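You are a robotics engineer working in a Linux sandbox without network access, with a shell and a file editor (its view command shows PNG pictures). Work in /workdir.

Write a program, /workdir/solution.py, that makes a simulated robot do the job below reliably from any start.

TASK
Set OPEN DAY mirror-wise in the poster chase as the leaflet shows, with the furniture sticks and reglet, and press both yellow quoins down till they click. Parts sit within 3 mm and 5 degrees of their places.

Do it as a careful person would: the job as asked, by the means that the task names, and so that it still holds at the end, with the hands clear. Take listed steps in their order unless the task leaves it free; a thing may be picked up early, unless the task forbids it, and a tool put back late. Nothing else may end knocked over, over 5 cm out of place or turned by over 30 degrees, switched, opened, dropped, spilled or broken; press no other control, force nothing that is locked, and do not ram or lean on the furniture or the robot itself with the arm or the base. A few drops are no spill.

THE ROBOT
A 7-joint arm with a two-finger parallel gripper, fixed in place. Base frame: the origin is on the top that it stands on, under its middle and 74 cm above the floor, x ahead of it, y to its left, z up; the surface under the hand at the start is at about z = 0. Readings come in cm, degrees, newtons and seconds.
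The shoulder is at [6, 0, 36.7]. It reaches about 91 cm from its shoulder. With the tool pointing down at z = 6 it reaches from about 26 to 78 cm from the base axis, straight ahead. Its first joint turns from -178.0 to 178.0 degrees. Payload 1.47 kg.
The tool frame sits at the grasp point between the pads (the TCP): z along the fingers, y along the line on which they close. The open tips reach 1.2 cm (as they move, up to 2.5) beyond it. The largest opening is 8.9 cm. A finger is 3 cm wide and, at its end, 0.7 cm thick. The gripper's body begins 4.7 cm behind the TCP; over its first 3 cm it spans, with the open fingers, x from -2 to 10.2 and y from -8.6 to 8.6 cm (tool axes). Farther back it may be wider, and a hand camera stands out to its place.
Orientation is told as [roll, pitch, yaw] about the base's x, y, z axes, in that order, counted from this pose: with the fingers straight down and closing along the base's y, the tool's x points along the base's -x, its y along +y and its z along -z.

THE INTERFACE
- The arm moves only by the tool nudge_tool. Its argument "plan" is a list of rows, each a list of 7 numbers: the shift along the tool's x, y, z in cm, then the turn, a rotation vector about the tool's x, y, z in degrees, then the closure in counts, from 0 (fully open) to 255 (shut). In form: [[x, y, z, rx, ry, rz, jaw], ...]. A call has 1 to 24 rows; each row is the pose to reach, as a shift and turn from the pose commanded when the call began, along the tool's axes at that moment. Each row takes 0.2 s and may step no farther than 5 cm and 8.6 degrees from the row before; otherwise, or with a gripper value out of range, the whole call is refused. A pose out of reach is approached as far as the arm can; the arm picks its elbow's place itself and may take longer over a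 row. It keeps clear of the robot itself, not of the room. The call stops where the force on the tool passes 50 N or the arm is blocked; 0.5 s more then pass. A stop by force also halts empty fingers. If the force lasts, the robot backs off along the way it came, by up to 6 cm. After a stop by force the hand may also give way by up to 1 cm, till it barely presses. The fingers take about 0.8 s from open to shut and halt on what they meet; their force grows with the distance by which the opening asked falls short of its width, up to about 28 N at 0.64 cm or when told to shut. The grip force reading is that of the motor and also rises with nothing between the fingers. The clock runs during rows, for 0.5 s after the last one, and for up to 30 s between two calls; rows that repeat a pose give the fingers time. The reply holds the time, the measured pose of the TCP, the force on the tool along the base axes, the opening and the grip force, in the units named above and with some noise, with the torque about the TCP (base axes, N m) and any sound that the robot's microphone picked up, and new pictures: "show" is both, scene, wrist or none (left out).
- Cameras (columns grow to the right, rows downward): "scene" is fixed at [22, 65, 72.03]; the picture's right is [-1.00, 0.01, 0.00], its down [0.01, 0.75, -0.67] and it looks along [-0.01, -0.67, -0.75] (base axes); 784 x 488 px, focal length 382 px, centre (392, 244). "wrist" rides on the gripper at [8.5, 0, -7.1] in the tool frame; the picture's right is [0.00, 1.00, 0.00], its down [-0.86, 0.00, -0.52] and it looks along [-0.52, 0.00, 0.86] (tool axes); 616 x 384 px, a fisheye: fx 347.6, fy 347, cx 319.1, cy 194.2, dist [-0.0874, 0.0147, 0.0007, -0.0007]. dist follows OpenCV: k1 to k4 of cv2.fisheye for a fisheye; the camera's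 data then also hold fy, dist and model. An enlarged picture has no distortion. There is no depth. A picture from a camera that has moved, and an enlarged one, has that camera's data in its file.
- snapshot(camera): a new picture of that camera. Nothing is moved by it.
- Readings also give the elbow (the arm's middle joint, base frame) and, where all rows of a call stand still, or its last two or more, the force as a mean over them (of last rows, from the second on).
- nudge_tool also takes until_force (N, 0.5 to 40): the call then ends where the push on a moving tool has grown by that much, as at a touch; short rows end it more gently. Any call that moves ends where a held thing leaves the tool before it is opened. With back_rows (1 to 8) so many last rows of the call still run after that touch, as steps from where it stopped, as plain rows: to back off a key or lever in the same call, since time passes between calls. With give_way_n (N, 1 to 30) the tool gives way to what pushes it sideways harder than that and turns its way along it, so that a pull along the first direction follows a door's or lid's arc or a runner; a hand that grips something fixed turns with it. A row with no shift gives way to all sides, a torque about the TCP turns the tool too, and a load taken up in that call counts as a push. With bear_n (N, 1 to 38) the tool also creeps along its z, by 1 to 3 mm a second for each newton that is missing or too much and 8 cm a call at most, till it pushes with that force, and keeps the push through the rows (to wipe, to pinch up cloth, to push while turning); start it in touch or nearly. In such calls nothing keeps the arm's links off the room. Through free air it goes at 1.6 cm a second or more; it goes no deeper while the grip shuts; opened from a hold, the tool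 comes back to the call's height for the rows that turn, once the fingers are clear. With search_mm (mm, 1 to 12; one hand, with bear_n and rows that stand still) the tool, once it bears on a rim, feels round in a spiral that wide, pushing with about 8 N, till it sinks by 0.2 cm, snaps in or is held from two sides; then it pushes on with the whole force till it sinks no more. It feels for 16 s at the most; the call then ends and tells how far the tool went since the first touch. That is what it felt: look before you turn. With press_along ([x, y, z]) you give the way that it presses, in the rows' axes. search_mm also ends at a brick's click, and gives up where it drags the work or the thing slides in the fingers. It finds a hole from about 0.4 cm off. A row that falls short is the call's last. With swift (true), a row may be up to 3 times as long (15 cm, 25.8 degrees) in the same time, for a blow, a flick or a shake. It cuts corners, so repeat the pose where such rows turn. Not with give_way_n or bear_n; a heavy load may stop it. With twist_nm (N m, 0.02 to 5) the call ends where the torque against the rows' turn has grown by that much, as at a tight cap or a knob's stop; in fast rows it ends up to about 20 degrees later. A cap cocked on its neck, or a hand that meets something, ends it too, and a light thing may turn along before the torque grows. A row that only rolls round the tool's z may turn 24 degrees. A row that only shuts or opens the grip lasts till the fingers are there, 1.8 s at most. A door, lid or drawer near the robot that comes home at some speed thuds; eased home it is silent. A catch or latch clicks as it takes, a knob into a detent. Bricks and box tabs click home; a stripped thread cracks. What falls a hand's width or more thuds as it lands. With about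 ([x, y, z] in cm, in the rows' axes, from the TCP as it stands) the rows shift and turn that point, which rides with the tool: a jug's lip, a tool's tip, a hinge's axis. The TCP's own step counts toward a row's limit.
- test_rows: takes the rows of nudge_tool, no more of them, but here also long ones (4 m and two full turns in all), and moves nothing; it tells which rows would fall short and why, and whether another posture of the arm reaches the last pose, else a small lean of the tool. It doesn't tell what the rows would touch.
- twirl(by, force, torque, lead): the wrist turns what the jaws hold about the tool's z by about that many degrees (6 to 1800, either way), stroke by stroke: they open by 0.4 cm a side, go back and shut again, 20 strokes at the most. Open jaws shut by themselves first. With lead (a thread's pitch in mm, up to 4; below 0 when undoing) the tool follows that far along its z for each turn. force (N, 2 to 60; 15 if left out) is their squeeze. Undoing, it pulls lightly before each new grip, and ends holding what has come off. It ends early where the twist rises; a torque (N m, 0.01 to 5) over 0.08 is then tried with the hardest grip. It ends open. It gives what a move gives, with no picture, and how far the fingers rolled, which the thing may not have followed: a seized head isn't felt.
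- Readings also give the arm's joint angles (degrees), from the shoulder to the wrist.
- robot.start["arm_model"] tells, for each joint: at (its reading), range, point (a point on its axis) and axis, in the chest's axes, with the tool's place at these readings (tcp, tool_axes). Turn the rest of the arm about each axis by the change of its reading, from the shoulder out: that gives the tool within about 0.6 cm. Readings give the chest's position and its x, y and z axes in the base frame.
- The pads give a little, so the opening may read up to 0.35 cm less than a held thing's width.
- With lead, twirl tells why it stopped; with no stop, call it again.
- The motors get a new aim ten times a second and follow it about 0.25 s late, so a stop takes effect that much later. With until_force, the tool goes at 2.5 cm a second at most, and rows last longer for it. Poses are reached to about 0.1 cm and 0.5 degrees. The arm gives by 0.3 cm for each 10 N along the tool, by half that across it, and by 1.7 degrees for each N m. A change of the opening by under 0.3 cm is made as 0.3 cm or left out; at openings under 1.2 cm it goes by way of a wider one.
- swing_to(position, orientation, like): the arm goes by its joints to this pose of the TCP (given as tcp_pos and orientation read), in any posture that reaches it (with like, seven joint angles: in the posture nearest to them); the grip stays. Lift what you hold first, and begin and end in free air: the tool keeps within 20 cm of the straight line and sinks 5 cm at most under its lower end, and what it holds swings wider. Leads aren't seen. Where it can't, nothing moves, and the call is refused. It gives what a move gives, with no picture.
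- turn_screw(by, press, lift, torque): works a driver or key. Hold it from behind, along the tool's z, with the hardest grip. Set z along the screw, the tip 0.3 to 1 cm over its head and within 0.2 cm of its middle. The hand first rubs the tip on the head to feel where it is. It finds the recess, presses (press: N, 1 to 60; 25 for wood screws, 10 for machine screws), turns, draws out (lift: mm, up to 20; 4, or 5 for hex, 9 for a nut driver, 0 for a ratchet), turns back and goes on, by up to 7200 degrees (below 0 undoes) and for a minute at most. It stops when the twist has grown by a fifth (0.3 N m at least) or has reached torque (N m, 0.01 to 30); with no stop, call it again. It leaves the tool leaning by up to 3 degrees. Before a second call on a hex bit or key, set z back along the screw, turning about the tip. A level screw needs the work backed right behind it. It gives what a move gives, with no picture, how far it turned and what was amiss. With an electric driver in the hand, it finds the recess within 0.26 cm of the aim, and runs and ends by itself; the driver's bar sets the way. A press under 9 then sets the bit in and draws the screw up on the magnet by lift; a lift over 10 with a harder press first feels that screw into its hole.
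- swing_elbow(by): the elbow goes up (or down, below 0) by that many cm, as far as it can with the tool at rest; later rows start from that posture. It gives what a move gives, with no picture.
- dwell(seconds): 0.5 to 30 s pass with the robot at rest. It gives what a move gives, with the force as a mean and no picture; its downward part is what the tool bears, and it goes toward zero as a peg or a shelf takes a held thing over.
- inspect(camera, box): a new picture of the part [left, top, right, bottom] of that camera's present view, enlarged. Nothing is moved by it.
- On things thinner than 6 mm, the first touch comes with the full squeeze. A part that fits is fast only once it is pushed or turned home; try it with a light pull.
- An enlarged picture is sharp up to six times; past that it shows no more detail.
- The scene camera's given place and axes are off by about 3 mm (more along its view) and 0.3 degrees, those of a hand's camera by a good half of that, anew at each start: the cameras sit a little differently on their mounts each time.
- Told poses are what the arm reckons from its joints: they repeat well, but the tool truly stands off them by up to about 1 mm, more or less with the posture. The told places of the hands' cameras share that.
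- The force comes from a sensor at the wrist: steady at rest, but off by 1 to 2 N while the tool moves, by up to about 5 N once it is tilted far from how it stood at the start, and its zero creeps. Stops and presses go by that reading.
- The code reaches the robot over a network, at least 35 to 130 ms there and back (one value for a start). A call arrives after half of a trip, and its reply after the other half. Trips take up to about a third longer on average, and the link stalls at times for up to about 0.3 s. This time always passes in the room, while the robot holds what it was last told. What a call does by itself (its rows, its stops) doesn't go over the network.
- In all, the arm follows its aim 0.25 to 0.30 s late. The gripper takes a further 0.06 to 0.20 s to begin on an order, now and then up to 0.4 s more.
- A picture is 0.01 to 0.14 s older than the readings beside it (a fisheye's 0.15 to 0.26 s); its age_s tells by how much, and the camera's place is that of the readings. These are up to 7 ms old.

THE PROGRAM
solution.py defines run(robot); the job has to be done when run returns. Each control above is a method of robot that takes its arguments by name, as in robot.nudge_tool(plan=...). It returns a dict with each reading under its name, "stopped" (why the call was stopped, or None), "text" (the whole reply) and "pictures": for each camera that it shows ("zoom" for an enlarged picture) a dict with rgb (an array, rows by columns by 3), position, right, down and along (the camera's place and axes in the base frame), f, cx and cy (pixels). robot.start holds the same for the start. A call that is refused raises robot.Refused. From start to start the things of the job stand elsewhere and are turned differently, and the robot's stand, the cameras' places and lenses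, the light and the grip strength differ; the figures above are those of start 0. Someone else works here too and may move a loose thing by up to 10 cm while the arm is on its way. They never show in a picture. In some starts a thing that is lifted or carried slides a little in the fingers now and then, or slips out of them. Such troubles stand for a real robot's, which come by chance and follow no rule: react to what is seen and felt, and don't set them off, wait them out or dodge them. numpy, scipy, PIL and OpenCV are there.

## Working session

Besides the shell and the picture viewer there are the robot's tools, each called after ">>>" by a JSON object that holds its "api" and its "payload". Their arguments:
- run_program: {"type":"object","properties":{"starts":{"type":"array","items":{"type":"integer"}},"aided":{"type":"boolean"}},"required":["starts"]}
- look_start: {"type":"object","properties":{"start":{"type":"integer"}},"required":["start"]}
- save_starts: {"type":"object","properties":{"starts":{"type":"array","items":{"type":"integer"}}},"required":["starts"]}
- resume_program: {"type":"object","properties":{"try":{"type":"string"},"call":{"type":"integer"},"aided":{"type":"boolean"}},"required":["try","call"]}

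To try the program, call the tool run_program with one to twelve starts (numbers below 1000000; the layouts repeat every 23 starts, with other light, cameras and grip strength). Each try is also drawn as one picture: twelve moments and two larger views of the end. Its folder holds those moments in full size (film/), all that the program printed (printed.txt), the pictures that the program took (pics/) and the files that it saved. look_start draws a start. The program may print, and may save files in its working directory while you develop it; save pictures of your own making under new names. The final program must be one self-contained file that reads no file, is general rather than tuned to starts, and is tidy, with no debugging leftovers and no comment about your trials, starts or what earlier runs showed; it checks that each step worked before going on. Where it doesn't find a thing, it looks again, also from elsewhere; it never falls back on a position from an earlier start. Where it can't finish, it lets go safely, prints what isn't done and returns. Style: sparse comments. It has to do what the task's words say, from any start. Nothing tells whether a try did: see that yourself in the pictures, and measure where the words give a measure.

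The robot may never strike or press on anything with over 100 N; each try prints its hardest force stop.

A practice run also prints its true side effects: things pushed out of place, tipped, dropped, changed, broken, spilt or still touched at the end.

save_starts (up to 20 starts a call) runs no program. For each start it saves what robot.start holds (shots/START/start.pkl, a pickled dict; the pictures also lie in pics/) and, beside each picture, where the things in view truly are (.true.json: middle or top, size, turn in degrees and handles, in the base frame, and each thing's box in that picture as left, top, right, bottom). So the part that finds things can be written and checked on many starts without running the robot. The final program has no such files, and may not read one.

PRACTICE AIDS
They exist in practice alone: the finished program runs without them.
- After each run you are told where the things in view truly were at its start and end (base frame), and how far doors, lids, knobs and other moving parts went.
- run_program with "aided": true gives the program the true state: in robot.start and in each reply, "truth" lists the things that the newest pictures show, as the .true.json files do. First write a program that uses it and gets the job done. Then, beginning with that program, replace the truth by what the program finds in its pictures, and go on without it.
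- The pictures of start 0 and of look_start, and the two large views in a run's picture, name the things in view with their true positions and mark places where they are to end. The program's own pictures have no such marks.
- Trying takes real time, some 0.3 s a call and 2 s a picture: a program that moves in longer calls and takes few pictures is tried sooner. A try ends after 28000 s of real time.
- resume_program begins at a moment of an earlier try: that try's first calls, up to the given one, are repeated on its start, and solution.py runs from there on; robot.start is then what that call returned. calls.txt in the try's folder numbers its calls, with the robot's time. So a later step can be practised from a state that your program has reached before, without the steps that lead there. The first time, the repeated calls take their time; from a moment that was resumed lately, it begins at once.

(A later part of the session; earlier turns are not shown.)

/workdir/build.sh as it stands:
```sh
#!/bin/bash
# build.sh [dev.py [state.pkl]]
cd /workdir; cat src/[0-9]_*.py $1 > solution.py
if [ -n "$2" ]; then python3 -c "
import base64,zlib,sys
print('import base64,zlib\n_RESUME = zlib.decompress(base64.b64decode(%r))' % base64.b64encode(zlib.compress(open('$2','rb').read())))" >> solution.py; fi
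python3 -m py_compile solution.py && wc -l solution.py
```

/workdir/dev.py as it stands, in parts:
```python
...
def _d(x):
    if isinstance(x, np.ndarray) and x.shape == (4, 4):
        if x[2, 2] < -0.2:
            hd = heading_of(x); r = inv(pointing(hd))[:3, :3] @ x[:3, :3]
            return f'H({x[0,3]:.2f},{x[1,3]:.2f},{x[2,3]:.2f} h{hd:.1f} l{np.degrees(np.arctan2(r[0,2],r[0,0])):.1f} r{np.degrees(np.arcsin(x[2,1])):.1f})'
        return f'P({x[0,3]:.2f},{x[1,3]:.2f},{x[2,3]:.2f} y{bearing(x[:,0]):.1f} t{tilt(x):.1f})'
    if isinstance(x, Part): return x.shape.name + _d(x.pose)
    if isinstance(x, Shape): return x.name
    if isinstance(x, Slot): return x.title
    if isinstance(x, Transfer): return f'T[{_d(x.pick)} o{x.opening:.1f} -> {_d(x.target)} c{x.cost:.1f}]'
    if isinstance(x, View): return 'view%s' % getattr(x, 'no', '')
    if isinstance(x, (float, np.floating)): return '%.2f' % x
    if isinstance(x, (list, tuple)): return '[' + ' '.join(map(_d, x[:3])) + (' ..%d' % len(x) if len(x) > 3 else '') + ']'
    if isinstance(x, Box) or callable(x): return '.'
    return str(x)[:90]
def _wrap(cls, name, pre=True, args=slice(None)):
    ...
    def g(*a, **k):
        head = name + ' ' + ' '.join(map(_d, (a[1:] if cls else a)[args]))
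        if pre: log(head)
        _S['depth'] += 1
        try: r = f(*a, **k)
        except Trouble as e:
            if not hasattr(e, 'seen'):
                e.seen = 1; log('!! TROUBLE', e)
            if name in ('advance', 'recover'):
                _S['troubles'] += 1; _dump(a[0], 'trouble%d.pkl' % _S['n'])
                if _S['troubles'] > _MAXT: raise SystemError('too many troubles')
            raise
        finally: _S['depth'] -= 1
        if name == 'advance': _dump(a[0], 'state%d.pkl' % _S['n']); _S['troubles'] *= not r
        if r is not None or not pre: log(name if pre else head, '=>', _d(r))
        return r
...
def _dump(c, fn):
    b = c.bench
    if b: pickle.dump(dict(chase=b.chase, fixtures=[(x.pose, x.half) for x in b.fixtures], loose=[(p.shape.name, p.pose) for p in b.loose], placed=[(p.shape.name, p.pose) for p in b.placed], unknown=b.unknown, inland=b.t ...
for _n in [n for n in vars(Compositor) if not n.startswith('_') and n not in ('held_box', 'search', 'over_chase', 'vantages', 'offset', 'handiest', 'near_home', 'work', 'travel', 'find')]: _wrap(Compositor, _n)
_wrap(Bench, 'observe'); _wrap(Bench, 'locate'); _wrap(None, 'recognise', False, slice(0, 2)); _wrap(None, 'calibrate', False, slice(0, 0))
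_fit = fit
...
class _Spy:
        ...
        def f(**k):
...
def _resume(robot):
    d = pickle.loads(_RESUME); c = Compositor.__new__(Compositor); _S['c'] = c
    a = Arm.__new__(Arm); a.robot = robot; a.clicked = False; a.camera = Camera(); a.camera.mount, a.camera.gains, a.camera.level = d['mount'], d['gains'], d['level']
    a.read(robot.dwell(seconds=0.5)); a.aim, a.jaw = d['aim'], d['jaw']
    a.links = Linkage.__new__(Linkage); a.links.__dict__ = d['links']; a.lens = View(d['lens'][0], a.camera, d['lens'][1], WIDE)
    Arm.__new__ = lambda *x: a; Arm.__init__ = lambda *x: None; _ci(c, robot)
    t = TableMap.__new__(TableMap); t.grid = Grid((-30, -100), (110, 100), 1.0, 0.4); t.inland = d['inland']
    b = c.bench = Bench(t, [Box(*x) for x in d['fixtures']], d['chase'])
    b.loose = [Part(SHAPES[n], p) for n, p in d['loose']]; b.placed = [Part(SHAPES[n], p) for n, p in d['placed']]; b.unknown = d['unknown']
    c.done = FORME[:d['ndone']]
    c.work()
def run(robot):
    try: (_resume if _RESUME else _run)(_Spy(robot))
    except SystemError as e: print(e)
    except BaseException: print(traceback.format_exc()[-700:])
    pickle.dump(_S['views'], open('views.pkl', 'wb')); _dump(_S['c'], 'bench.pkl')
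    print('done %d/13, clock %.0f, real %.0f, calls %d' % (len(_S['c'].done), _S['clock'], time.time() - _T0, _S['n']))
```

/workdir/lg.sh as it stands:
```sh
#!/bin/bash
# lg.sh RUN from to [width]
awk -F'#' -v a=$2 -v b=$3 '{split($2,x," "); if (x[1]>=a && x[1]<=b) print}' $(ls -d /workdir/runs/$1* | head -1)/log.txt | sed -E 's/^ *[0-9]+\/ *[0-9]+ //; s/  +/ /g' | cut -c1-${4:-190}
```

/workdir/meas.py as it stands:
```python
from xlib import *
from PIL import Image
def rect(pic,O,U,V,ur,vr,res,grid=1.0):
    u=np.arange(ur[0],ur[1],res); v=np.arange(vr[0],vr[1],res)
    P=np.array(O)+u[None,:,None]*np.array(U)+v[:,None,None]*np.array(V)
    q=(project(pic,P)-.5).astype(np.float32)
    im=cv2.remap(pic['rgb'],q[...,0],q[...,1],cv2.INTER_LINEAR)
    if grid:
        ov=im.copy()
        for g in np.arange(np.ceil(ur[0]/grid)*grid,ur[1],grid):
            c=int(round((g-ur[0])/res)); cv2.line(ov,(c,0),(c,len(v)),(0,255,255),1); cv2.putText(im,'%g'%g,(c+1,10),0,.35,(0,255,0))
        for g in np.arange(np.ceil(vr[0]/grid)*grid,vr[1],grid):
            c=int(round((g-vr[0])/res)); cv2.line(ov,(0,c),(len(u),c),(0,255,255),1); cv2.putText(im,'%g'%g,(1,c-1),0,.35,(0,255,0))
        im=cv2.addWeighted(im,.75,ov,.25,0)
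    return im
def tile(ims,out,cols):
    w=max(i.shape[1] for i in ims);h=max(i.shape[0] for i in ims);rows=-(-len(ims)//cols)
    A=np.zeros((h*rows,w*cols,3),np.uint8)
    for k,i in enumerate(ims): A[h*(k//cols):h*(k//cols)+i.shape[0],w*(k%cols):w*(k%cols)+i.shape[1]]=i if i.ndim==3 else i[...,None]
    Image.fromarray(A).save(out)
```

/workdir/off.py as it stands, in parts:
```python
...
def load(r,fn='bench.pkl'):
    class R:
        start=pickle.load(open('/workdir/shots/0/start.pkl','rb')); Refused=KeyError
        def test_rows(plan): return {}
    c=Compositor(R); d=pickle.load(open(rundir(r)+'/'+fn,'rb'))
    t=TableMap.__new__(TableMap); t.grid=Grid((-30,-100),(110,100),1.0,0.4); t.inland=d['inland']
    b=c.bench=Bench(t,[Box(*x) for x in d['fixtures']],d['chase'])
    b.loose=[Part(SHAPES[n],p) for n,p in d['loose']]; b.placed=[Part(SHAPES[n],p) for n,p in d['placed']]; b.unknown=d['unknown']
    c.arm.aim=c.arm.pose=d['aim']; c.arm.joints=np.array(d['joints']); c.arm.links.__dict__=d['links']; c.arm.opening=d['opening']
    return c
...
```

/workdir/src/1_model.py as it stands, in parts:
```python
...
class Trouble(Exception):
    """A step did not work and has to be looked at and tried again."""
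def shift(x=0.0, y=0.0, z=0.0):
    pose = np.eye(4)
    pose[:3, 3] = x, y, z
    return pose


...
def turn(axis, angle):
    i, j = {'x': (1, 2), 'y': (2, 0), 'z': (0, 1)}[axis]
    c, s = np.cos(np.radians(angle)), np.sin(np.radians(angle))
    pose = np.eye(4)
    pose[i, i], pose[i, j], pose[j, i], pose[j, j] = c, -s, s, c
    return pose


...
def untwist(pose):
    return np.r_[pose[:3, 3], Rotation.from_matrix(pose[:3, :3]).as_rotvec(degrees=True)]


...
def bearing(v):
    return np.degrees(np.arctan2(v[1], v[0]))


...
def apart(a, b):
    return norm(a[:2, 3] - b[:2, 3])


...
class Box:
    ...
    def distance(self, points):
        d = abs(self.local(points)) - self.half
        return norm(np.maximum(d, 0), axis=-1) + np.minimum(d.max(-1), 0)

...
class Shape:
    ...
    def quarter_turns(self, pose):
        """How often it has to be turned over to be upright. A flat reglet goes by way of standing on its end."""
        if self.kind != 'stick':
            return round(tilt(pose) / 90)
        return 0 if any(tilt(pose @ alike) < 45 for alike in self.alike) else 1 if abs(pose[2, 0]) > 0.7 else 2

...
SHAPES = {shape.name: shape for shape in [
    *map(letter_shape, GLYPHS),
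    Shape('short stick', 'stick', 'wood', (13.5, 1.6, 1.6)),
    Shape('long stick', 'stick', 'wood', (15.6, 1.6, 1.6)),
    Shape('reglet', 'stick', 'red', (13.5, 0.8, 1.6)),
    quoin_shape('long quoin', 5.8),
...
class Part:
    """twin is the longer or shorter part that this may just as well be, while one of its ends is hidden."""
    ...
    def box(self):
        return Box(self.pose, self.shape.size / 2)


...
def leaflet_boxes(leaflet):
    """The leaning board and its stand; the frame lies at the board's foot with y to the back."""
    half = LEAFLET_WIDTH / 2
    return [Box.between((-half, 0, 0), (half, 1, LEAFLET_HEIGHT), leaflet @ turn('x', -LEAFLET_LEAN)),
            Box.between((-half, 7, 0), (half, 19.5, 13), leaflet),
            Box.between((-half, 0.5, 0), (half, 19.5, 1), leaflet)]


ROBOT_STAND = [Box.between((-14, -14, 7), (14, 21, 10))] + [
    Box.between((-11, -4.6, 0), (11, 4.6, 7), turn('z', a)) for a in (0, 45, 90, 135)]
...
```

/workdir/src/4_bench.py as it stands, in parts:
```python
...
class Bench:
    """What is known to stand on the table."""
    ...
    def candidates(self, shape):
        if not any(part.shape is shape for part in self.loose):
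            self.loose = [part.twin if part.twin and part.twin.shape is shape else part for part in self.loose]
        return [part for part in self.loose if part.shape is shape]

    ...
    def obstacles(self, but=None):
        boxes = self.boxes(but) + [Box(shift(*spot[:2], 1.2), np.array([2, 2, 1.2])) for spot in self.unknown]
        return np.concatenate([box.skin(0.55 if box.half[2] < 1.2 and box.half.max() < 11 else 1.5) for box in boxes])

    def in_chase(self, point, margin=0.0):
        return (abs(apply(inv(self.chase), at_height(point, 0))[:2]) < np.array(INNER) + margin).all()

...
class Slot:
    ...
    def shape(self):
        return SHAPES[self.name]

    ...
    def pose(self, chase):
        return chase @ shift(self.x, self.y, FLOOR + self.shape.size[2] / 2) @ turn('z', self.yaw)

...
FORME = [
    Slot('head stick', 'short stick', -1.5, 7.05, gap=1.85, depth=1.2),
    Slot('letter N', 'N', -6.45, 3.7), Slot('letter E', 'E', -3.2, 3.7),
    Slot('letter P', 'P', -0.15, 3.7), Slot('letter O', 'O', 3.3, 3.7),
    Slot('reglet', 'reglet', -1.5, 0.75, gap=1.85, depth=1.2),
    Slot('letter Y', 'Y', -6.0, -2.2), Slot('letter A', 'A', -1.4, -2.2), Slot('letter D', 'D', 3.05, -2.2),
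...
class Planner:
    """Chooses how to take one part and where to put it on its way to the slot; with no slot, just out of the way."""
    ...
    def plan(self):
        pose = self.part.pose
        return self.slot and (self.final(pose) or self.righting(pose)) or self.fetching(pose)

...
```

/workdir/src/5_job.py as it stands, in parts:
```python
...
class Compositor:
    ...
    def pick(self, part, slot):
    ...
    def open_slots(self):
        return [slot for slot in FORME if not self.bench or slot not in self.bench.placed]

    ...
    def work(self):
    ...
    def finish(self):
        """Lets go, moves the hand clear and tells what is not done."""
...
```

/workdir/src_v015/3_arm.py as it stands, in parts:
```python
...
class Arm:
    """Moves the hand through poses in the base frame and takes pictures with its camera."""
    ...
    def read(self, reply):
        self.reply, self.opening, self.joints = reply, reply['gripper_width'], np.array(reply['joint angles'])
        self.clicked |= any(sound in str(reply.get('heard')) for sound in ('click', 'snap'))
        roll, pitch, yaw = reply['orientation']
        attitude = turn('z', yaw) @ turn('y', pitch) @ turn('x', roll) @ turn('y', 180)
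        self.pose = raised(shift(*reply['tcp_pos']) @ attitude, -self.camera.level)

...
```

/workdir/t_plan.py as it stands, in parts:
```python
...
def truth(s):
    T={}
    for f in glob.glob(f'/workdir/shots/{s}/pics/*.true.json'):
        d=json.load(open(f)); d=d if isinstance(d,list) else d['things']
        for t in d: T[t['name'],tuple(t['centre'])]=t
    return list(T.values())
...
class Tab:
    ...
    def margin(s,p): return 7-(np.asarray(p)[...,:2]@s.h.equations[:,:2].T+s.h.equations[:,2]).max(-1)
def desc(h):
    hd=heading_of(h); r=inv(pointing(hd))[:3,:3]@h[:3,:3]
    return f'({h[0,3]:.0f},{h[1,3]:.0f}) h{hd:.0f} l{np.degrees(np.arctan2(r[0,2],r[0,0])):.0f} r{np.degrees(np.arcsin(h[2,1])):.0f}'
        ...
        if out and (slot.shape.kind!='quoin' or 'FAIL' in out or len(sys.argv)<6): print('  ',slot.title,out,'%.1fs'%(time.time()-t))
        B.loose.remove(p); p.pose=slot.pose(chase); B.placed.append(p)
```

```bash
cd /workdir && python3 - <<'E'
s=open('dev.py').read()
s=s.replace("placed=[(p.shape.name, p.pose) for p in b.placed]","placed=[(p.shape.name, p.pose) for p in b.placed.values()], slots=[FORME.index(q) for q in b.placed]")
s=s.replace("if name in ('advance', 'recover'):","if name in ('advance', 'recover', 'review'):")
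s=s.replace("if name == 'advance': _dump(a[0], 'state%d.pkl' % _S['n']); _S['troubles'] *= not r","if name in ('advance', 'recover', 'review'):\n            _dump(a[0], 'state%d.pkl' % _S['n']); _S['troubles'] *= len(a[0].bench.placed) <= _S.get('most', 0); _S['most'] = max(_S.get('most', 0), len(a[0].bench.placed))")
s=s.replace("'offset', 'handiest', 'near_home', 'work'","'open_slots', 'handiest', 'work'")
s=s.replace("b.placed = [Part(SHAPES[n], p) for n, p in d['placed']]","b.placed = {FORME[i]: Part(SHAPES[n], p) for i, (n, p) in zip(d.get('slots', range(13)), d['placed'])}")
s=s.replace("    c.done = FORME[:d['ndone']]\n    c.work()","    c.calibrated = True\n    try: _experiment(c) if '_experiment' in globals() else c.work()\n    finally: c.finish()")
s=s.replace("len(_S['c'].done)","13 - len(_S['c'].open_slots())")
s=s.replace("_wrap(Bench, 'locate');","_wrap(Bench, 'locate'); _wrap(Bench, 'measure', False);")
s=s.replace("    if isinstance(x, Box) or","    if isinstance(x, dict): return _d(list(x.items()))\n    if isinstance(x, Box) or")
open('dev.py','w').write(s)
s=open('off.py').read()
s=s.replace("b.placed=[Part(SHAPES[n],p) for n,p in d['placed']]","b.placed={FORME[i]:Part(SHAPES[n],p) for i,(n,p) in zip(d.get('slots',range(13)),d['placed'])}")
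open('off.py','w').write(s)
s=open('t_plan.py').read()
s=s.replace("B.placed.append(p)","B.placed[slot]=p")
open('t_plan.py','w').write(s)
E
cat > t_a.py <<'E'
from off import *
from t_plan import desc
c=load('015_start36','trouble305.pkl'); p=c.bench.candidates(SHAPES['reglet'])[0]
for k in range(5):
    t=time.time(); f=Planner(c.arm,c.bench,p,FORME[5]).plan()
    print(desc(f.pick),f.pick[2,3].round(2),f.width,f.opening,untwist(f.grasp)[:3],'%.1fs'%(time.time()-t))
    if f.target is None: break
    print('   ->',desc(f.target@f.grasp),f.target[:3,3],p.shape.quarter_turns(f.target)); p.pose=f.target
E
python3 t_a.py
```

```text
(9,-29) h-77 l-30 r0 3.19 1.6000000000000008 3.400000000000001 [-1.  3.  0.] 4.3s
   -> (23,-41) h169 l60 r-0 [ 20. -40.   7.] 1
(20,-42) h-101 l-35 r0 14.04 0.7999999999999999 2.6 [-7.  0.  2.] 1.3s
   -> (43,-50) h13 l55 r-0 [ 50. -48.   1.] 0
(50,-48) h13 l0 r0 2.89 0.8 2.6 [0. 0. 2.] 0.1s
```

```bash
cd /workdir && ./build.sh dev.py runs/015_start36/trouble305.pkl && sed -n '303,309p' runs/015_start36/calls.txt | cut -c1-150
```

```text
2022 solution.py
303 485.0 s inspect
304 492.4 s swing_to
305 492.4 s inspect
306 524.0 s dwell
307 525.4 s swing_to
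308 525.5 s inspect
309 557.0 s dwell
```

>>> {"api": "resume_program", "payload": {"try": "015_start36", "call": 305}}

```text
start 36: the program crashed; ended at 494 s after 1 calls; force stops 0; side effects: none; picture: runs/016_start36/film.png
truly, at the start (base frame, cm): poster chase middle [34.2, -32.2, 1.0], turned 137.0 degrees; letter o block middle [55.5, -65.2, 1.2], turned 85.0 degrees; letter p block middle [49.6, -49.6, 1.2], turned -36.0 degrees; letter e block middle [36.6, -63.2, 1.2], turned 168.0 degrees; letter n block middle [44.8, -56.2, 1.2], turned 11.0 degrees; letter d block middle [54.9, -37.2, 1.2], turned 90.0 degrees; letter a block middle [31.8, -10.6, 1.2], turned 146.0 degrees; letter y block middle [27.8, -56.4, 1.2], turned 75.0 degrees; short furniture stick middle [19.5, -10.7, 0.8], turned 164.0 degrees; short furniture stick middle [2.4, -24.5, 0.8], turned 33.0 degrees; thin reglet middle [18.0, 2.5, 0.8], turned -35.0 degrees; long furniture stick middle [14.8, -42.6, 0.8], turned -46.0 degrees; long quoin middle [26.9, -18.8, 0.6], turned -134.0 degrees; short quoin middle [16.5, -21.9, 0.6], turned -106.0 degrees; letter b block middle [38.1, -51.0, 1.2], turned 139.0 degrees
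truly, at the end (base frame, cm): poster chase middle [34.2, -32.3, 1.0], turned 137.0 degrees; letter o block middle [29.2, -32.7, 1.6], turned -43.0 degrees; letter p block middle [31.7, -35.1, 1.6], turned 137.0 degrees; letter e block middle [34.0, -37.1, 1.6], turned 137.0 degrees; letter n block middle [36.4, -39.3, 1.6], turned -43.0 degrees; letter d block middle [54.9, -37.2, 1.2], turned 90.0 degrees; letter a block middle [31.8, -10.6, 1.2], turned 146.0 degrees; letter y block middle [27.8, -56.4, 1.2], turned 75.0 degrees; short furniture stick middle [19.5, -10.7, 0.8], turned 164.0 degrees; short furniture stick middle [30.5, -38.4, 1.2], turned 137.0 degrees; thin reglet middle [9.2, -28.1, 0.4], turned -77.0 degrees; long furniture stick middle [14.8, -42.6, 0.8], turned -46.0 degrees; long quoin middle [26.9, -18.8, 0.6], turned -134.0 degrees; short quoin middle [16.5, -21.9, 0.6], turned -106.0 degrees; leaflet middle [5.4, -59.8, 13.3], turned 134.0 degrees; letter b block middle [38.1, -51.0, 1.2], turned 139.0 degrees
truly, parts that move: proof press carriage slides from 0 (shut) to 600 (open) mm: 0 at the start, 0 to 0 on the way, 0 at the end
ens'][0], a.camera, d['lens'][1], WIDE)
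                                                                                ~~~~^^^^^^^^^^^^^^^^^^^^^^^^^^^^^^^^^^^^^^^^^^^^
  File "solution.py", line 1979, in _vinit
    d = dict(picture); d['rgb'] = cv2.imencode('.jpg', d['rgb'], [1, 97, cv2.IMWRITE_JPEG_SAMPLING_FACTOR, cv2.IMWRITE_JPEG_SAMPLING_FACTOR_444])[1]
                                  ~~~~~~~~~~~~^^^^^^^^^^^^^^^^^^^^^^^^^^^^^^^^^^^^^^^^^^^^^^^^^^^^^^^^^^^^^^^^^^^^^^^^^^^^^^^^^^^^^^^^^^^^^^^^^^^
cv2.error: OpenCV(4.12.0) /io/opencv/modules/imgcodecs/src/loadsave.cpp:1612: error: (-215:Assertion failed) channels == 1 || channels == 3 || channels == 4 in function 'imencodeWithMetadata'


Traceback (most recent call last):
  File "solution.py", line 2019, in run
    pickle.dump(_S['views'], open('views.pkl', 'wb')); _dump(_S['c'], 'bench.pkl')
                                                       ~~~~~^^^^^^^^^^^^^^^^^^^^^^
  File "solution.py", line 1959, in _dump
    b = c.bench
        ^^^^^^^
AttributeError: 'Compositor' object has no attribute 'bench'
```

```bash
cd /workdir && sed -i "s/a.lens = View(d\['lens'\]\[0\], /a.lens = View(dict(d['lens'][0], rgb=np.zeros(d['lens'][0]['rgb'].shape[:2] + (3,), np.uint8)), /" dev.py && ./build.sh dev.py runs/015_start36/trouble305.pkl
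cat > t_mc.py <<'E'
# Monte-Carlo: one part displaced by up to 10 cm; can the planner deal with it?
from t_plan import *
import signal
rng=np.random.default_rng(int(sys.argv[1])); N=int(sys.argv[2]); fails=[]
def setup(s):
    class R: start=pickle.load(open(f'/workdir/shots/{s}/start.pkl','rb'))
    arm=Arm(R); T=truth(s); g=lambda n:[t for t in T if t['name']==n]
    if not g('poster chase'): return
    c=g('poster chase')[0]; chase=shift(*c['centre'][:2])@turn('z',c['yaw']); fx=list(ROBOT_STAND)
    for t in g('leaflet'):
        L=min((shift(*t['centre'][:2])@turn('z',t['yaw']+a)@shift(0,-9.65) for a in (0,180)),key=lambda L:apart(L,chase)); fx+=leaflet_boxes(L)
    B=Bench(Tab(np.array([t['centre'][:2] for t in T]+[(0,0)])),fx,chase); B.loose=list(filter(None,map(part_of,T)))
    return (arm,B) if len(B.loose)>10 else None
def alarm(*a): raise Trouble('slow')
signal.signal(signal.SIGALRM,alarm)
n=0
while n<N and __name__=='__main__':
    s=rng.integers(23)
    if s==21 or not (r:=setup(s)): continue
    arm,B=r; k=rng.integers(13)
    for slot in FORME[:k]:
        for p in B.candidates(slot.shape)[:1]: B.loose.remove(p); p.pose=slot.pose(B.chase); B.placed[slot]=p
    slot=FORME[k]
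    if not B.candidates(slot.shape): continue
    p=B.candidates(slot.shape)[0]; old=p.pose; a=rng.uniform(0,7); d=rng.uniform(4,10)
    p.pose=shift(d*np.cos(a),d*np.sin(a))@shift(*old[:2,3])@turn('z',rng.uniform(-25,25))@shift(*-old[:2,3])@old
    if p.box().distance(B.obstacles(p)).min()<0.8 or B.table.margin(p.pose[:3,3])<2 or B.in_chase(p.pose[:3,3]): continue
    n+=1; new=p.pose; t=time.time(); signal.alarm(90)
    try:
        for j in range(4):
            f=Planner(arm,B,p,slot).plan()
            if f.target is None: break
            p.pose=f.target
    except Trouble as e:
        print(n,'start',s,slot.title,old[:2,3],'->',new[:2,3],'yaw %.0f'%bearing(new[:,0]),'gap %.1f'%Part(p.shape,new).box().distance(B.obstacles(p)).min(),'step',j,str(e)[:9],'%.0fs'%(time.time()-t),flush=True); fails.append((s,k,old,new)); pickle.dump(fails,open(f'my/mc{sys.argv[1]}.pkl','wb'))
    signal.alarm(0)
print('done',n)
E
nohup python3 t_mc.py 1 200 > my/mc1.txt 2>&1 &
```

```text
2022 solution.py
```

>>> {"api": "resume_program", "payload": {"try": "015_start36", "call": 305}}

```text
start 36: the program ran to its end; ended at 971 s after 358 calls; force stops 0; side effects: fo b was pushed out of place; picture: runs/017_start36/film.png
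truly, at the start (base frame, cm): poster chase middle [34.2, -32.2, 1.0], turned 137.0 degrees; letter o block middle [55.5, -65.2, 1.2], turned 85.0 degrees; letter p block middle [49.6, -49.6, 1.2], turned -36.0 degrees; letter e block middle [36.6, -63.2, 1.2], turned 168.0 degrees; letter n block middle [44.8, -56.2, 1.2], turned 11.0 degrees; letter d block middle [54.9, -37.2, 1.2], turned 90.0 degrees; letter a block middle [31.8, -10.6, 1.2], turned 146.0 degrees; letter y block middle [27.8, -56.4, 1.2], turned 75.0 degrees; short furniture stick middle [19.5, -10.7, 0.8], turned 164.0 degrees; short furniture stick middle [2.4, -24.5, 0.8], turned 33.0 degrees; thin reglet middle [18.0, 2.5, 0.8], turned -35.0 degrees; long furniture stick middle [14.8, -42.6, 0.8], turned -46.0 degrees; long quoin middle [26.9, -18.8, 0.6], turned -134.0 degrees; short quoin middle [16.5, -21.9, 0.6], turned -106.0 degrees; letter b block middle [38.1, -51.0, 1.2], turned 139.0 degrees
truly, at the end (base frame, cm): poster chase middle [34.2, -32.3, 1.0], turned 137.0 degrees; letter o block middle [29.2, -32.7, 1.6], turned -43.0 degrees; letter p block middle [31.7, -35.1, 1.6], turned 137.0 degrees; letter e block middle [34.0, -37.1, 1.6], turned 137.0 degrees; letter n block middle [36.4, -39.4, 1.6], turned -43.0 degrees; letter d block middle [33.4, -28.5, 1.6], turned 137.0 degrees; letter a block middle [36.7, -31.5, 1.6], turned 137.0 degrees; letter y block middle [40.1, -34.7, 1.6], turned 137.0 degrees; short furniture stick middle [39.1, -29.2, 1.2], turned 137.0 degrees; short furniture stick middle [30.5, -38.4, 1.2], turned 137.0 degrees; thin reglet middle [34.7, -33.8, 1.2], turned 137.0 degrees; long furniture stick middle [14.8, -42.6, 0.8], turned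 -46.0 degrees; long quoin middle [26.9, -18.8, 0.6], turned -134.0 degrees; short quoin middle [16.5, -21.9, 0.6], turned -106.0 degrees; letter b block middle [41.0, -53.4, 1.2], turned 101.0 degrees; letter v block middle [62.2, -50.1, 1.2], turned 137.0 degrees
the reglet met something on its way down; looking again
stopped in row 4: the held thing left the tool; the commanded pose is now the measured one; looking again
the Y is not where it was; looking again
the fingers missed the short stick; looking again
the fingers missed the short stick; looking again
the fingers missed the short stick; looking again
the fingers missed the short stick; looking again
the fingers missed the short stick; looking again
the fingers missed the short stick; looking again
not done: reglet, foot stick, side stick, long quoin, short quoin
too many troubles
done 8/13, clock 971, real 396, calls 358
```

```bash
cd /workdir && ./lg.sh 017 0 75 165 | grep -v "=> T\|look_at\|reach_for\|observe" | cut -c1-165 | sed -E 's/\[-?[0-9]+, -?[0-9]+, [-0-9, ]+\]//' | head -130; cat my/mc1.txt
```

```text
#1 . dwell 0 H(13.71,-43.08,25.36 h-80.1 l-15.0 r0.1) w 8.88 F [0.5, 0.4, -0.4]  
#1 advance 
#1 transfer regletP(9.12,-28.06,0.40 y103.0 t90.0) reglet
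#1 pick regletP(9.12,-28.06,0.40 y103.0 t90.0) reglet
#2 . swing 0 H(10.26,-33.21,10.72 h-76.9 l-30.1 r-0.1) w 8.88 F [0.0, 0.6, -0.4]  
#3 . nudge 1 H(10.26,-33.23,10.74 h-76.9 l-30.1 r-0.1) w 5.48 F [0.3, 0.5, -0.3]  
#3 sight regletP(9.12,-28.06,0.40 y103.0 t90.0)
#4 recognise view1 [ 9.12 -28.06 0.4 ] => [[0.48 reglet P(9.09,-28.04,0.80 y99.5 t0.0)]]
#4 recognise view1 [ 9.12 -28.06 0.4 ] => [[0.97 reglet P(9.07,-28.02,0.40 y102.9 t90.0)]]
#5 . nudge 3 H(9.35,-29.21,6.25 h-76.9 l-30.1 r-0.2) w 5.48 F [0.1, 0.2, -0.4]  
#5 sight regletP(9.07,-28.02,0.40 y102.9 t90.0)
#6 recognise view2 [ 9.07 -28.02 0.4 ] => [[0.51 reglet P(9.84,-29.85,0.80 y103.0 t0.0)]]
#6 recognise view2 [ 9.07 -28.02 0.4 ] => [[0.97 reglet P(9.08,-28.01,0.40 y102.9 t90.0)]]
#7 . nudge 2 H(9.35,-29.24,6.14 h-76.9 l-30.0 r-0.2) w 3.36 F [0.1, 0.4, -0.4]  
#8 . nudge 8 6.0 H(9.39,-29.27,3.19 h-76.9 l-30.1 r-0.2) w 3.36 F [0.0, 0.2, -0.4]  
#9 . nudge 1 H(9.39,-29.26,3.27 h-77.4 l-30.0 r-0.1) w 1.6 F [0.1, 0.4, -0.6]  
#10 . nudge 4 H(9.37,-29.23,7.69 h-77.4 l-30.0 r0.3) w 1.6 F [-0.1, 0.5, -0.3]  
#10 put_down P(20.00,-40.00,6.75 y-100.7 t90.0) 1.60
#11 REFUSED swing_to it found no way there; nothing moved
#12 . nudge 11 H(14.83,-35.54,9.11 h-135.9 l4.9 r43.8) w 1.6 F [-1.2, 0.5, -0.7]  
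#13 . nudge 11 H(22.80,-40.51,12.52 h169.4 l60.0 r-0.1) w 1.6 F [-2.2, 0.6, -0.7]  
#14 . nudge 11 5.0 H(22.72,-40.56,8.70 h169.3 l60.0 r-0.0) w 1.6 F [-1.9, 0.5, -0.8]  
#15 . nudge 5 4.0 H(22.71,-40.54,8.09 h169.4 l60.0 r-0.0) w 1.6 F [-2.0, 0.8, -0.5]  
#15 release 2.70
#16 . nudge 1 H(22.71,-40.55,8.09 h169.4 l60.0 r-0.0) w 2.79 F [-1.9, 0.6, -0.5]  
#17 . nudge 8 H(22.73,-40.53,18.06 h169.4 l60.0 r-0.0) w 2.79 F [-1.9, 0.6, -0.9]  
#17 advance 
#17 transfer regletP(20.00,-40.00,6.78 y-100.7 t90.0) reglet
#17 pick regletP(20.00,-40.00,6.78 y-100.7 t90.0) reglet
#18 . swing 0 H(24.35,-44.34,19.60 h169.6 l60.0 r-0.0) w 2.79 F [-2.5, 0.3, -0.6]  
#19 . swing 0 H(18.76,-46.46,21.29 h-100.8 l-35.0 r-0.1) w 2.79 F [0.6, 0.4, -0.6]  
#20 . nudge 1 H(18.76,-46.44,21.19 h-100.8 l-35.0 r-0.1) w 5.48 F [0.5, 0.3, -0.7]  
#20 sight regletP(20.00,-40.00,6.78 y-100.7 t90.0)
#22 . nudge 3 H(19.51,-42.27,17.05 h-101.2 l-35.0 r0.1) w 5.48 F [0.3, 0.2, -0.6]  
#22 sight regletP(19.94,-40.07,6.75 y-100.8 t90.0)
#24 . nudge 2 H(19.51,-42.18,17.03 h-101.9 l-35.0 r0.1) w 2.69 F [0.2, 0.5, -0.5]  
#25 . nudge 8 6.0 H(19.43,-42.19,14.06 h-101.9 l-35.0 r0.1) w 2.69 F [0.6, 0.7, -0.7]  
#26 . nudge 1 H(19.45,-42.18,14.06 h-101.9 l-35.0 r0.2) w 0.88 F [0.5, 0.9, -0.5]  
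#27 . nudge 4 H(19.46,-42.22,18.58 h-101.9 l-35.0 r0.1) w 0.88 F [0.7, 0.5, -0.7]  
#27 put_down P(50.00,-48.00,0.80 y12.5 t0.0) 0.80
#28 . swing 0 H(42.82,-49.56,7.50 h12.3 l55.0 r-0.1) w 0.84 F [1.7, 0.3, -0.8]  
#29 . nudge 11 5.0 H(42.87,-49.63,3.77 h12.3 l54.9 r-0.1) w 0.84 F [2.1, 0.4, -0.6]  
#30 . nudge 5 4.0 H(42.89,-49.58,3.39 h12.2 l55.3 r0.1) w 0.84 F [1.7, 0.9, -0.2]  stopped in row 5: F 
#30 release 1.90
#31 . nudge 1 H(42.90,-49.58,3.39 h12.2 l55.3 r0.1) w 1.95 F [2.1, 0.7, -0.8]  
#32 . nudge 4 H(42.88,-49.60,7.34 h12.7 l55.2 r-0.1) w 1.95 F [1.9, 0.5, -1.1]  
#32 advance 
#32 transfer regletP(50.00,-48.01,1.16 y12.5 t0.0) reglet
#32 pick regletP(50.00,-48.01,1.16 y12.5 t0.0) reglet
#33 . swing 0 H(51.39,-47.70,12.30 h12.7 l-0.0 r0.1) w 1.95 F [0.6, 0.5, -0.4]  
#34 . nudge 1 H(51.42,-47.71,12.33 h12.7 l-0.0 r0.1) w 5.44 F [0.5, 0.6, -0.5]  
#34 sight regletP(50.00,-48.01,1.16 y12.5 t0.0)
#36 . nudge 3 H(49.94,-48.08,6.22 h12.1 l0.7 r-0.1) w 5.44 F [0.8, 0.6, -0.6]  
#36 sight regletP(50.00,-48.14,1.17 y12.0 t0.6)
#38 . nudge 2 H(49.75,-48.24,6.38 h11.6 l2.7 r-0.1) w 2.65 F [0.5, 0.6, -0.4]  
#39 . nudge 8 6.0 H(49.75,-48.29,3.26 h11.6 l2.7 r-0.1) w 2.65 F [0.5, 0.9, -0.5]  
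#40 . nudge 1 H(49.73,-48.27,3.22 h11.6 l3.1 r0.1) w 0.84 F [0.7, 0.9, -0.4]  
#41 . nudge 4 H(49.76,-48.18,7.72 h11.6 l2.8 r0.1) w 0.84 F [0.7, 0.7, -0.7]  
#41 insert reglet
#42 . swing 0 H(35.59,-32.02,7.42 h-42.7 l-0.0 r0.1) w 0.84 F [0.7, 0.4, -0.6]  
#43 fit [ 0.06 0.11 -0. -0. -0. 0.03] 0.69
#43 check_grasp 
#44 inhand view8 0.97 [-0.03 0.04 0.05 -0. -0.03 0.08] 0.95 [-0.02 0.04 0.03 -0. -0.19 0.08]
#45 . nudge 2 H(35.54,-32.01,6.27 h-42.9 l0.2 r0.0) w 0.84 F [0.6, 0.5, -0.8]  
#46 . nudge 12 5.0 H(35.62,-32.12,3.95 h-42.8 l0.3 r0.0) w 0.84 F [0.7, 0.6, 0.1]  stopped in row 12: F 
#47 . nudge 2 H(35.53,-32.10,7.40 h-42.9 l0.2 r0.0) w 0.84 F [0.5, 0.6, -0.4]  
#47 !! TROUBLE the reglet met something on its way down
#47 recover 
#47 free_hand 
#48 . dwell 0 H(35.52,-32.08,7.36 h-42.9 l0.2 r0.0) w 0.84 F [0.7, 0.7, -0.5]  
#48 put_down P(4.00,-26.00,0.80 y85.6 t0.0) 0.94 4.50
#49 . swing 0 H(4.04,-25.98,7.35 h-94.5 l0.1 r0.2) w 0.84 F [0.8, 0.6, -0.7]  
#50 . nudge 11 5.0 H(4.07,-25.95,3.63 h-94.4 l0.1 r0.2) w 0.84 F [0.5, 0.4, -0.7]  stopped in row 11: F 
#50 release 2.04
#51 . nudge 1 H(4.07,-25.96,3.62 h-94.4 l0.1 r0.2) w 2.04 F [0.7, 0.6, -0.5]  
#52 . nudge 4 H(4.03,-25.93,7.65 h-94.4 l0.1 r0.2) w 2.04 F [0.7, 0.8, -0.5]  
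#52 find_chase 
#52 view_chase 15 0.00
#53 . swing 0 H(34.05,-32.13,15.01 h-49.1 l-0.3 r0.1) w 2.04 F [0.4, 0.7, -0.5]  
#54 . nudge 1 H(33.96,-32.18,15.05 h-49.0 l-0.1 r0.1) w 8.88 F [0.8, 0.4, -0.6]  
#55 view_chase => view9
#55 fit [-0.18 -0. -0. -0. 0. -0.01] 0.86
#55 find_chase => view9
#55 look_round [ 35.53 -32.1 7.39]
#56 . swing 0 H(35.73,-32.42,28.14 h-47.6 l10.1 r-0.1) w 8.88 F [0.8, 0.4, -0.6]  
#57 review 
#57 misplaced 0.24
#57 find_chase -45
#57 view_chase 15 -45
#58 . swing 0 H(34.12,-32.33,14.94 h-93.8 l-0.2 r0.2) w 8.88 F [0.4, 1.0, -0.8]  
#59 view_chase => view11
#59 fit [ 0.02 0.01 -0. -0. 0. 0.07] 0.59
#59 find_chase => view11
#59 recognise view11 [ 30.38 -38.48 1.2 ] => [[0.87 short stick P(30.38,-38.58,1.20 y137.2 t0.0)]]
#59 measure view11 short stickP(30.38,-38.48,1.20 y137.1 t0.0) => P(30.38,-38.58,1.20 y137.2 t0.0)
#59 recognise view11 [ 36.29 -39.39 1.55] => [[0.82 N P(36.34,-39.37,1.55 y137.7 t0.0)]]
#59 measure view11 NP(36.29,-39.39,1.55 y137.1 t0.0) => P(36.34,-39.37,1.55 y137.7 t0.0)
#59 recognise view11 [ 33.91 -37.18 1.55] => [[0.96 E P(33.89,-37.18,1.55 y137.0 t0.0)] [0.68 E P(34.45,-37.73,1.55 y-42.0 t0.0)]]
#59 measure view11 EP(33.91,-37.18,1.55 y137.1 t0.0) => P(33.89,-37.18,1.55 y137.0 t0.0)
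#59 recognise view11 [ 31.67 -35.11 1.55] => [[0.94 P P(31.67,-35.09,1.55 y136.9 t0.0)] [0.30 P P(32.25,-34.38,1.55 y-43.4 t0.0)]]
#59 measure view11 PP(31.67,-35.11,1.55 y137.1 t0.0) => P(31.67,-35.09,1.55 y136.9 t0.0)
#59 recognise view11 [ 29.14 -32.76 1.55] => [[0.94 O P(29.13,-32.73,1.55 y137.6 t0.0)]]
#59 measure view11 OP(29.14,-32.76,1.55 y137.1 t0.0) => P(29.13,-32.73,1.55 y137.6 t0.0)
#59 misplaced => []
#59 advance 
#59 transfer regletP(4.00,-26.00,1.58 y85.6 t0.0) reglet
#59 pick regletP(4.00,-26.00,1.58 y85.6 t0.0) reglet
#60 . swing 0 H(3.91,-27.48,12.66 h-94.1 l-0.0 r0.2) w 8.88 F [0.7, 0.7, -0.4]  
#61 . nudge 1 H(3.92,-27.49,12.66 h-94.6 l-0.0 r0.2) w 5.48 F [0.7, 0.8, -0.2]  
#61 sight regletP(4.00,-26.00,1.58 y85.6 t0.0)
#63 . nudge 3 H(4.03,-25.90,6.76 h-94.1 l0.2 r-0.3) w 5.48 F [0.5, 0.6, -0.5]  
#63 sight regletP(4.04,-25.97,1.60 y85.6 t0.2)
#65 . nudge 2 H(3.98,-25.99,6.72 h-94.1 l0.2 r-0.3) w 2.69 F [0.6, 0.6, -0.4]  
#66 . nudge 8 6.0 H(4.00,-26.00,3.74 h-94.4 l0.3 r0.0) w 2.69 F [0.5, 0.5, -0.4]  
#67 . nudge 1 H(4.00,-25.99,3.74 h-94.4 l0.3 r0.0) w 0.84 F [0.5, 0.5, -0.7]  
#68 . nudge 4 H(4.08,-25.94,7.41 h-94.4 l0.3 r0.0) w 0.84 F [0.4, 0.6, -0.6]  
#68 insert reglet
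#69 . swing 0 H(35.52,-32.30,7.43 h-43.1 l-0.0 r0.1) w 0.84 F [0.5, 0.5, -0.8]  
#70 fit [-0.03 -0.01 -0. 0. 0. -0.11] 0.80
#70 check_grasp 
#71 inhand view15 0.78 [ 0.02 -0.01 -0.05 -0. -0.01 0.01] 0.95 [ 0.07 0.01 -0.52 -0. 2.39 0.1 ]
#72 . nudge 2 H(35.85,-32.40,6.82 h-43.1 l-2.2 r0.1) w 0.84 F [0.2, 0.7, -0.6]  
#73 . nudge 12 5.0 H(35.86,-32.36,4.33 h-43.1 l-2.2 r-0.1) w 0.84 F [0.5, 0.5, -0.1]  stopped in row 12: F 
#74 . nudge 7 3.5 H(36.15,-32.67,4.38 h-43.1 l-2.3 r-0.1) w 0.84 F [-0.7, 0.9, -0.7]  
#74 release 1.25
#75 . nudge 1 H(36.13,-32.66,4.47 h-43.1 l-2.3 r-0.1) w 1.36 F [0.4, 0.6, -0.5]  
7 start 17 short quoin [ 7. 24.] -> [10. 17.] yaw -92 gap 5.7 step 0 there is  1s
22 start 9 short quoin [14. 29.] -> [11. 21.] yaw 30 gap 5.7 step 0 there is  1s
29 start 17 short quoin [ 7. 24.] -> [ 7. 17.] yaw -98 gap 4.0 step 0 there is  1s
```

```bash
cd /workdir && cat > lq.sh <<'E'
#!/bin/bash
# lq.sh RUN from to [width]: terse log
/workdir/lg.sh $1 $2 $3 400 | grep -v "=> T\[\|look_at\|reach_for\|observe\|view_chase\|=> view\| measure \|transfer\|free_hand\|check_grasp" | sed -E 's/\[-?[0-9]+, -?[0-9]+, [-0-9, ]+\]//; s/ r-?0\.[0-9]\)/)/; s/ t0\.0\)/)/g; s/ l-?0\.[0-9]\)/)/; s/ F \[-?[01]\.[0-9], -?[01]\.[0-9], -?[01]\.[0-9]\]//' | cut -c1-${4:-150}
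E
chmod +x lq.sh; grep -n "TROUBLE\|misplaced =>" runs/017*/log.txt | sed -E 's/  +/ /g' | cut -c1-150
```

```text
76: 565/ 58 #47 !! TROUBLE the reglet met something on its way down
116: 581/ 71 #59 misplaced => []
181: 636/ 109 #97 !! TROUBLE stopped in row 4: the held thing left the tool; the commanded pose is now the measured one
213: 659/ 134 #110 !! TROUBLE the Y is not where it was
442: 833/ 277 #243 !! TROUBLE the fingers missed the short stick
492: 844/ 288 #253 misplaced => [[reglet None]]
508: 857/ 298 #263 !! TROUBLE the fingers missed the short stick
548: 865/ 306 #271 misplaced => []
564: 878/ 316 #281 !! TROUBLE the fingers missed the short stick
604: 886/ 325 #289 misplaced => []
620: 899/ 334 #299 !! TROUBLE the fingers missed the short stick
660: 908/ 343 #307 misplaced => []
676: 920/ 353 #317 !! TROUBLE the fingers missed the short stick
716: 929/ 362 #325 misplaced => []
732: 943/ 372 #335 !! TROUBLE the fingers missed the short stick
772: 952/ 381 #343 misplaced => []
788: 964/ 390 #353 !! TROUBLE the fingers missed the short stick
816: 969/ 394 #357 misplaced => []
```

```bash
cd /workdir && ./lq.sh 017 89 122 170; echo; ./lq.sh 017 228 253 130 | grep -v "recognise.* 1.55\]"
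```

```text
#89 . swing 0 H(27.45,-57.90,12.24 h-104.5) w 8.88  
#90 . nudge 1 H(27.47,-57.90,12.24 h-104.5) w 6.89  
#90 sight YP(27.84,-56.46,1.15 y75.6)
#91 recognise view18 [ 27.84 -56.46 1.15] => [[0.98 Y P(27.71,-56.41,1.15 y75.3)] [0.61 V P(27.65,-56.64,1.15 y75.3)] [0.53 A P(27.73,-56.31,1.15 y-104.7)] ..6]
#92 . nudge 3 H(27.73,-56.45,6.32 h-104.5) w 6.89  
#92 sight YP(27.71,-56.41,1.15 y75.3)
#93 recognise view19 [ 27.71 -56.41 1.15] => [[0.96 Y P(27.71,-56.36,1.15 y75.3)] [0.62 V P(27.65,-56.58,1.15 y75.3)] [0.54 A P(27.74,-56.24,1.15 y-104.7)] ..6]
#94 . nudge 2 H(27.72,-56.35,6.30 h-104.6) w 6.89  
#95 . nudge 8 6.0 H(27.74,-56.37,3.29 h-104.5) w 6.89  
#96 . nudge 1 H(27.75,-56.36,3.30 h-104.5) w 5.08  
#97 . nudge 4 H(27.73,-56.41,7.77 h-104.9) w 2.65  stopped in row 4: the held thing left the tool; the commanded pose is now the measured one 
#97 !! TROUBLE stopped in row 4: the held thing left the tool; the commanded pose is now the measured one
#97 recover 
#98 . dwell 0 H(27.71,-56.41,7.74 h-104.8) w 0.0  
#98 study Y [ 27.73 -56.41 7.76] 9
#99 . swing 0 H(27.18,-54.87,18.33 h-68.7 l10.0) w 0.0  
#100 . nudge 1 H(27.16,-54.90,18.30 h-68.8 l9.9) w 8.88  
#102 . swing 0 H(33.04,-58.87,17.33 h-24.0 l-15.1) w 8.88  
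#103 locate [view20 view21] Y [ 27.73 -56.41 7.76] 9
#103 locate => [0.95 YP(27.88,-56.87,1.15 y78.2)]
#103 look_round [ 27.73 -56.41 7.76]
#104 . swing 0 H(27.85,-56.90,28.13 h-69.0 l10.3) w 8.88  
#105 recognise view22 [ 40.9 -53.43 1. ] => [[0.92 B P(40.96,-53.41,1.15 y101.7)] [0.66 B P(40.97,-53.38,1.15 y-78.5)] [0.52 D P(40.89,-53.00,1.15 y101.6)] ..6]
#105 advance 
#105 pick YP(27.88,-56.87,1.15 y78.2) letter Y
#106 . swing 0 H(27.61,-58.39,12.32 h-102.0) w 8.88  
#107 . nudge 1 H(27.60,-58.29,12.25 h-102.0) w 6.89  
#107 sight YP(27.88,-56.87,1.15 y78.2)
#108 recognise view23 [ 27.88 -56.87 1.15] => [[0.98 Y P(27.86,-56.82,1.15 y78.3)] [0.59 V P(27.87,-56.80,1.15 y78.4)] [0.54 A P(27.88,-56.71,1.15 y-101.7)] ..6]
#109 . nudge 3 H(27.86,-56.86,6.32 h-101.6) w 6.89  
#109 sight YP(27.86,-56.82,1.15 y78.3)
#110 recognise view24 [ 27.86 -56.82 1.15] => [[0.29 B P(26.36,-58.32,1.15 y0.0)] [0.26 B P(26.36,-58.32,1.15 y157.5)] [0.16 D P(26.36,-58.32,1.15 y-90.0)] ..6]
#110 recognise view24 [ 27.86 -56.82 1.15] => [[0.41 B P(28.53,-55.11,2.55 y170.5 t90.0)] [0.38 B P(28.76,-54.91,2.55 y-20.5 t90.0)] [0.30 A P(29.30,-55.11,2.55 y-167.9 t
#110 !! TROUBLE the Y is not where it was
#110 recover 
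#111 . dwell 0 H(27.86,-56.86,6.34 h-101.5) w 6.89  
#111 look_round [ 27.86 -56.86 6.31]
#112 . swing 0 H(28.00,-57.34,28.18 h-68.9 l9.9) w 6.89  
#113 . nudge 1 H(28.00,-57.35,28.05 h-69.0 l9.9) w 8.88  
#114 recognise view25 [ 30.22 -48.62 1. ] => [[0.94 Y P(30.27,-48.79,1.15 y72.6)] [0.58 V P(30.19,-48.93,1.15 y70.8)] [0.51 A P(30.29,-48.67,1.15 y-107.8)] ..6]
#114 advance 
#114 pick YP(30.27,-48.79,1.15 y72.6) letter Y
#115 . swing 0 H(29.84,-50.21,12.20 h-107.4) w 8.88  
#116 . nudge 1 H(29.86,-50.21,12.27 h-107.4) w 6.89  
#116 sight YP(30.27,-48.79,1.15 y72.6)
#117 recognise view26 [ 30.27 -48.79 1.15] => [[0.98 Y P(30.27,-48.78,1.15 y72.4)] [0.55 V P(30.31,-48.64,1.15 y73.0)] [0.53 A P(30.30,-48.68,1.15 y-107.7)] ..6]
#118 . nudge 3 H(30.31,-48.77,6.28 h-107.4) w 6.89  
#118 sight YP(30.27,-48.78,1.15 y72.4)
#119 recognise view27 [ 30.27 -48.78 1.15] => [[0.98 Y P(30.29,-48.71,1.15 y72.5)] [0.58 V P(30.24,-48.85,1.15 y72.2)] [0.53 A P(30.31,-48.62,1.15 y-107.7)] ..6]
#120 . nudge 2 H(30.31,-48.78,6.31 h-107.4) w 6.89  
#121 . nudge 8 6.0 H(30.29,-48.74,3.27 h-107.4) w 6.89  
#122 . nudge 1 H(30.28,-48.74,3.27 h-107.4) w 5.08  

#228 . nudge 2 H(38.94,-28.80,6.96 h-43.2) w 1.6  
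#229 . nudge 7 5.0 H(38.98,-28.77,5.38 h-43.1) w 1.6  
#230 . nudge 6 3.5 H(39.23,-29.02,5.34 h-43.1) w 1.6 F [-1.8, 2.0, -0.5]  
#231 . nudge 3 3.5 H(39.08,-29.19,5.35 h-43.0) w 1.6 F [-0.5, 2.1, -1.1]  
#231 release 2.05
#232 . nudge 1 H(39.07,-29.20,5.35 h-43.0) w 2.08  
#233 . nudge 4 H(39.07,-29.21,9.39 h-43.0) w 2.08  
#233 advance 
#233 pick short stickP(39.06,-29.23,2.58 y137.0) foot stick
#234 . swing 0 H(40.13,-30.26,14.45 h-43.0) w 2.08  
#235 . nudge 1 H(40.14,-30.27,14.44 h-43.0) w 5.48  
#235 sight short stickP(39.06,-29.23,2.58 y137.0)
#237 . nudge 3 H(39.01,-29.26,8.33 h-43.0) w 5.48  
#237 sight short stickP(39.05,-29.26,2.55 y136.9 t0.7)
#239 . nudge 2 H(39.08,-29.39,8.36 h-43.0) w 3.4  
#240 . nudge 8 6.0 H(39.06,-29.34,5.34 h-43.0) w 3.4  
#241 . nudge 1 H(39.05,-29.33,5.34 h-43.0) w 0.0  
#242 . nudge 1 H(39.06,-29.33,5.34 h-43.0) w 3.4  
#243 . nudge 4 H(40.10,-30.41,14.36 h-43.0) w 3.4  
#243 !! TROUBLE the fingers missed the short stick
#243 recover 
#244 . dwell 0 H(40.10,-30.40,14.37 h-43.0) w 3.4  
#244 find_chase 
#245 . swing 0 H(34.06,-32.34,14.98 h-48.8) w 3.4  
#246 . nudge 1 H(34.11,-32.34,14.97 h-48.7) w 8.88  
#247 fit [ 0.02 0.01 -0. -0. 0. 0.01] 0.76
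#247 look_round [ 40.1 -30.41 14.35]
#248 . swing 0 H(40.40,-30.69,28.12 h-41.6 l10.0) w 8.88  
#249 review 
#249 misplaced 0.24
#249 find_chase -45
#250 . swing 0 H(34.05,-32.28,14.99 h-94.3) w 8.88  
#251 fit [ 0.03 -0.01 -0. 0. 0. -0.03] 0.72
#251 recognise view54 [ 30.36 -38.46 1.2 ] => [[0.85 short stick P(30.37,-38.54,1.20 y137.0)]]
#251 recognise view54 [ 34.66 -33.85 1.2 ] => [[0.23 reglet P(34.66,-33.70,1.20 y135.0)]]
#251 find_chase 60
#252 . swing 0 H(34.10,-32.26,15.02 h11.0) w 8.88  
#253 fit [-0.07 0. -0. 0. 0. -0.07] 0.79
#253 recognise view55 [ 34.71 -33.91 1.2 ] => [[0.16 reglet P(34.26,-34.06,1.20 y141.0)]]
#253 misplaced => [[reglet None]]
#253 advance 
#253 pick short stickP(39.06,-29.31,2.55 y136.9 t0.6) None
```

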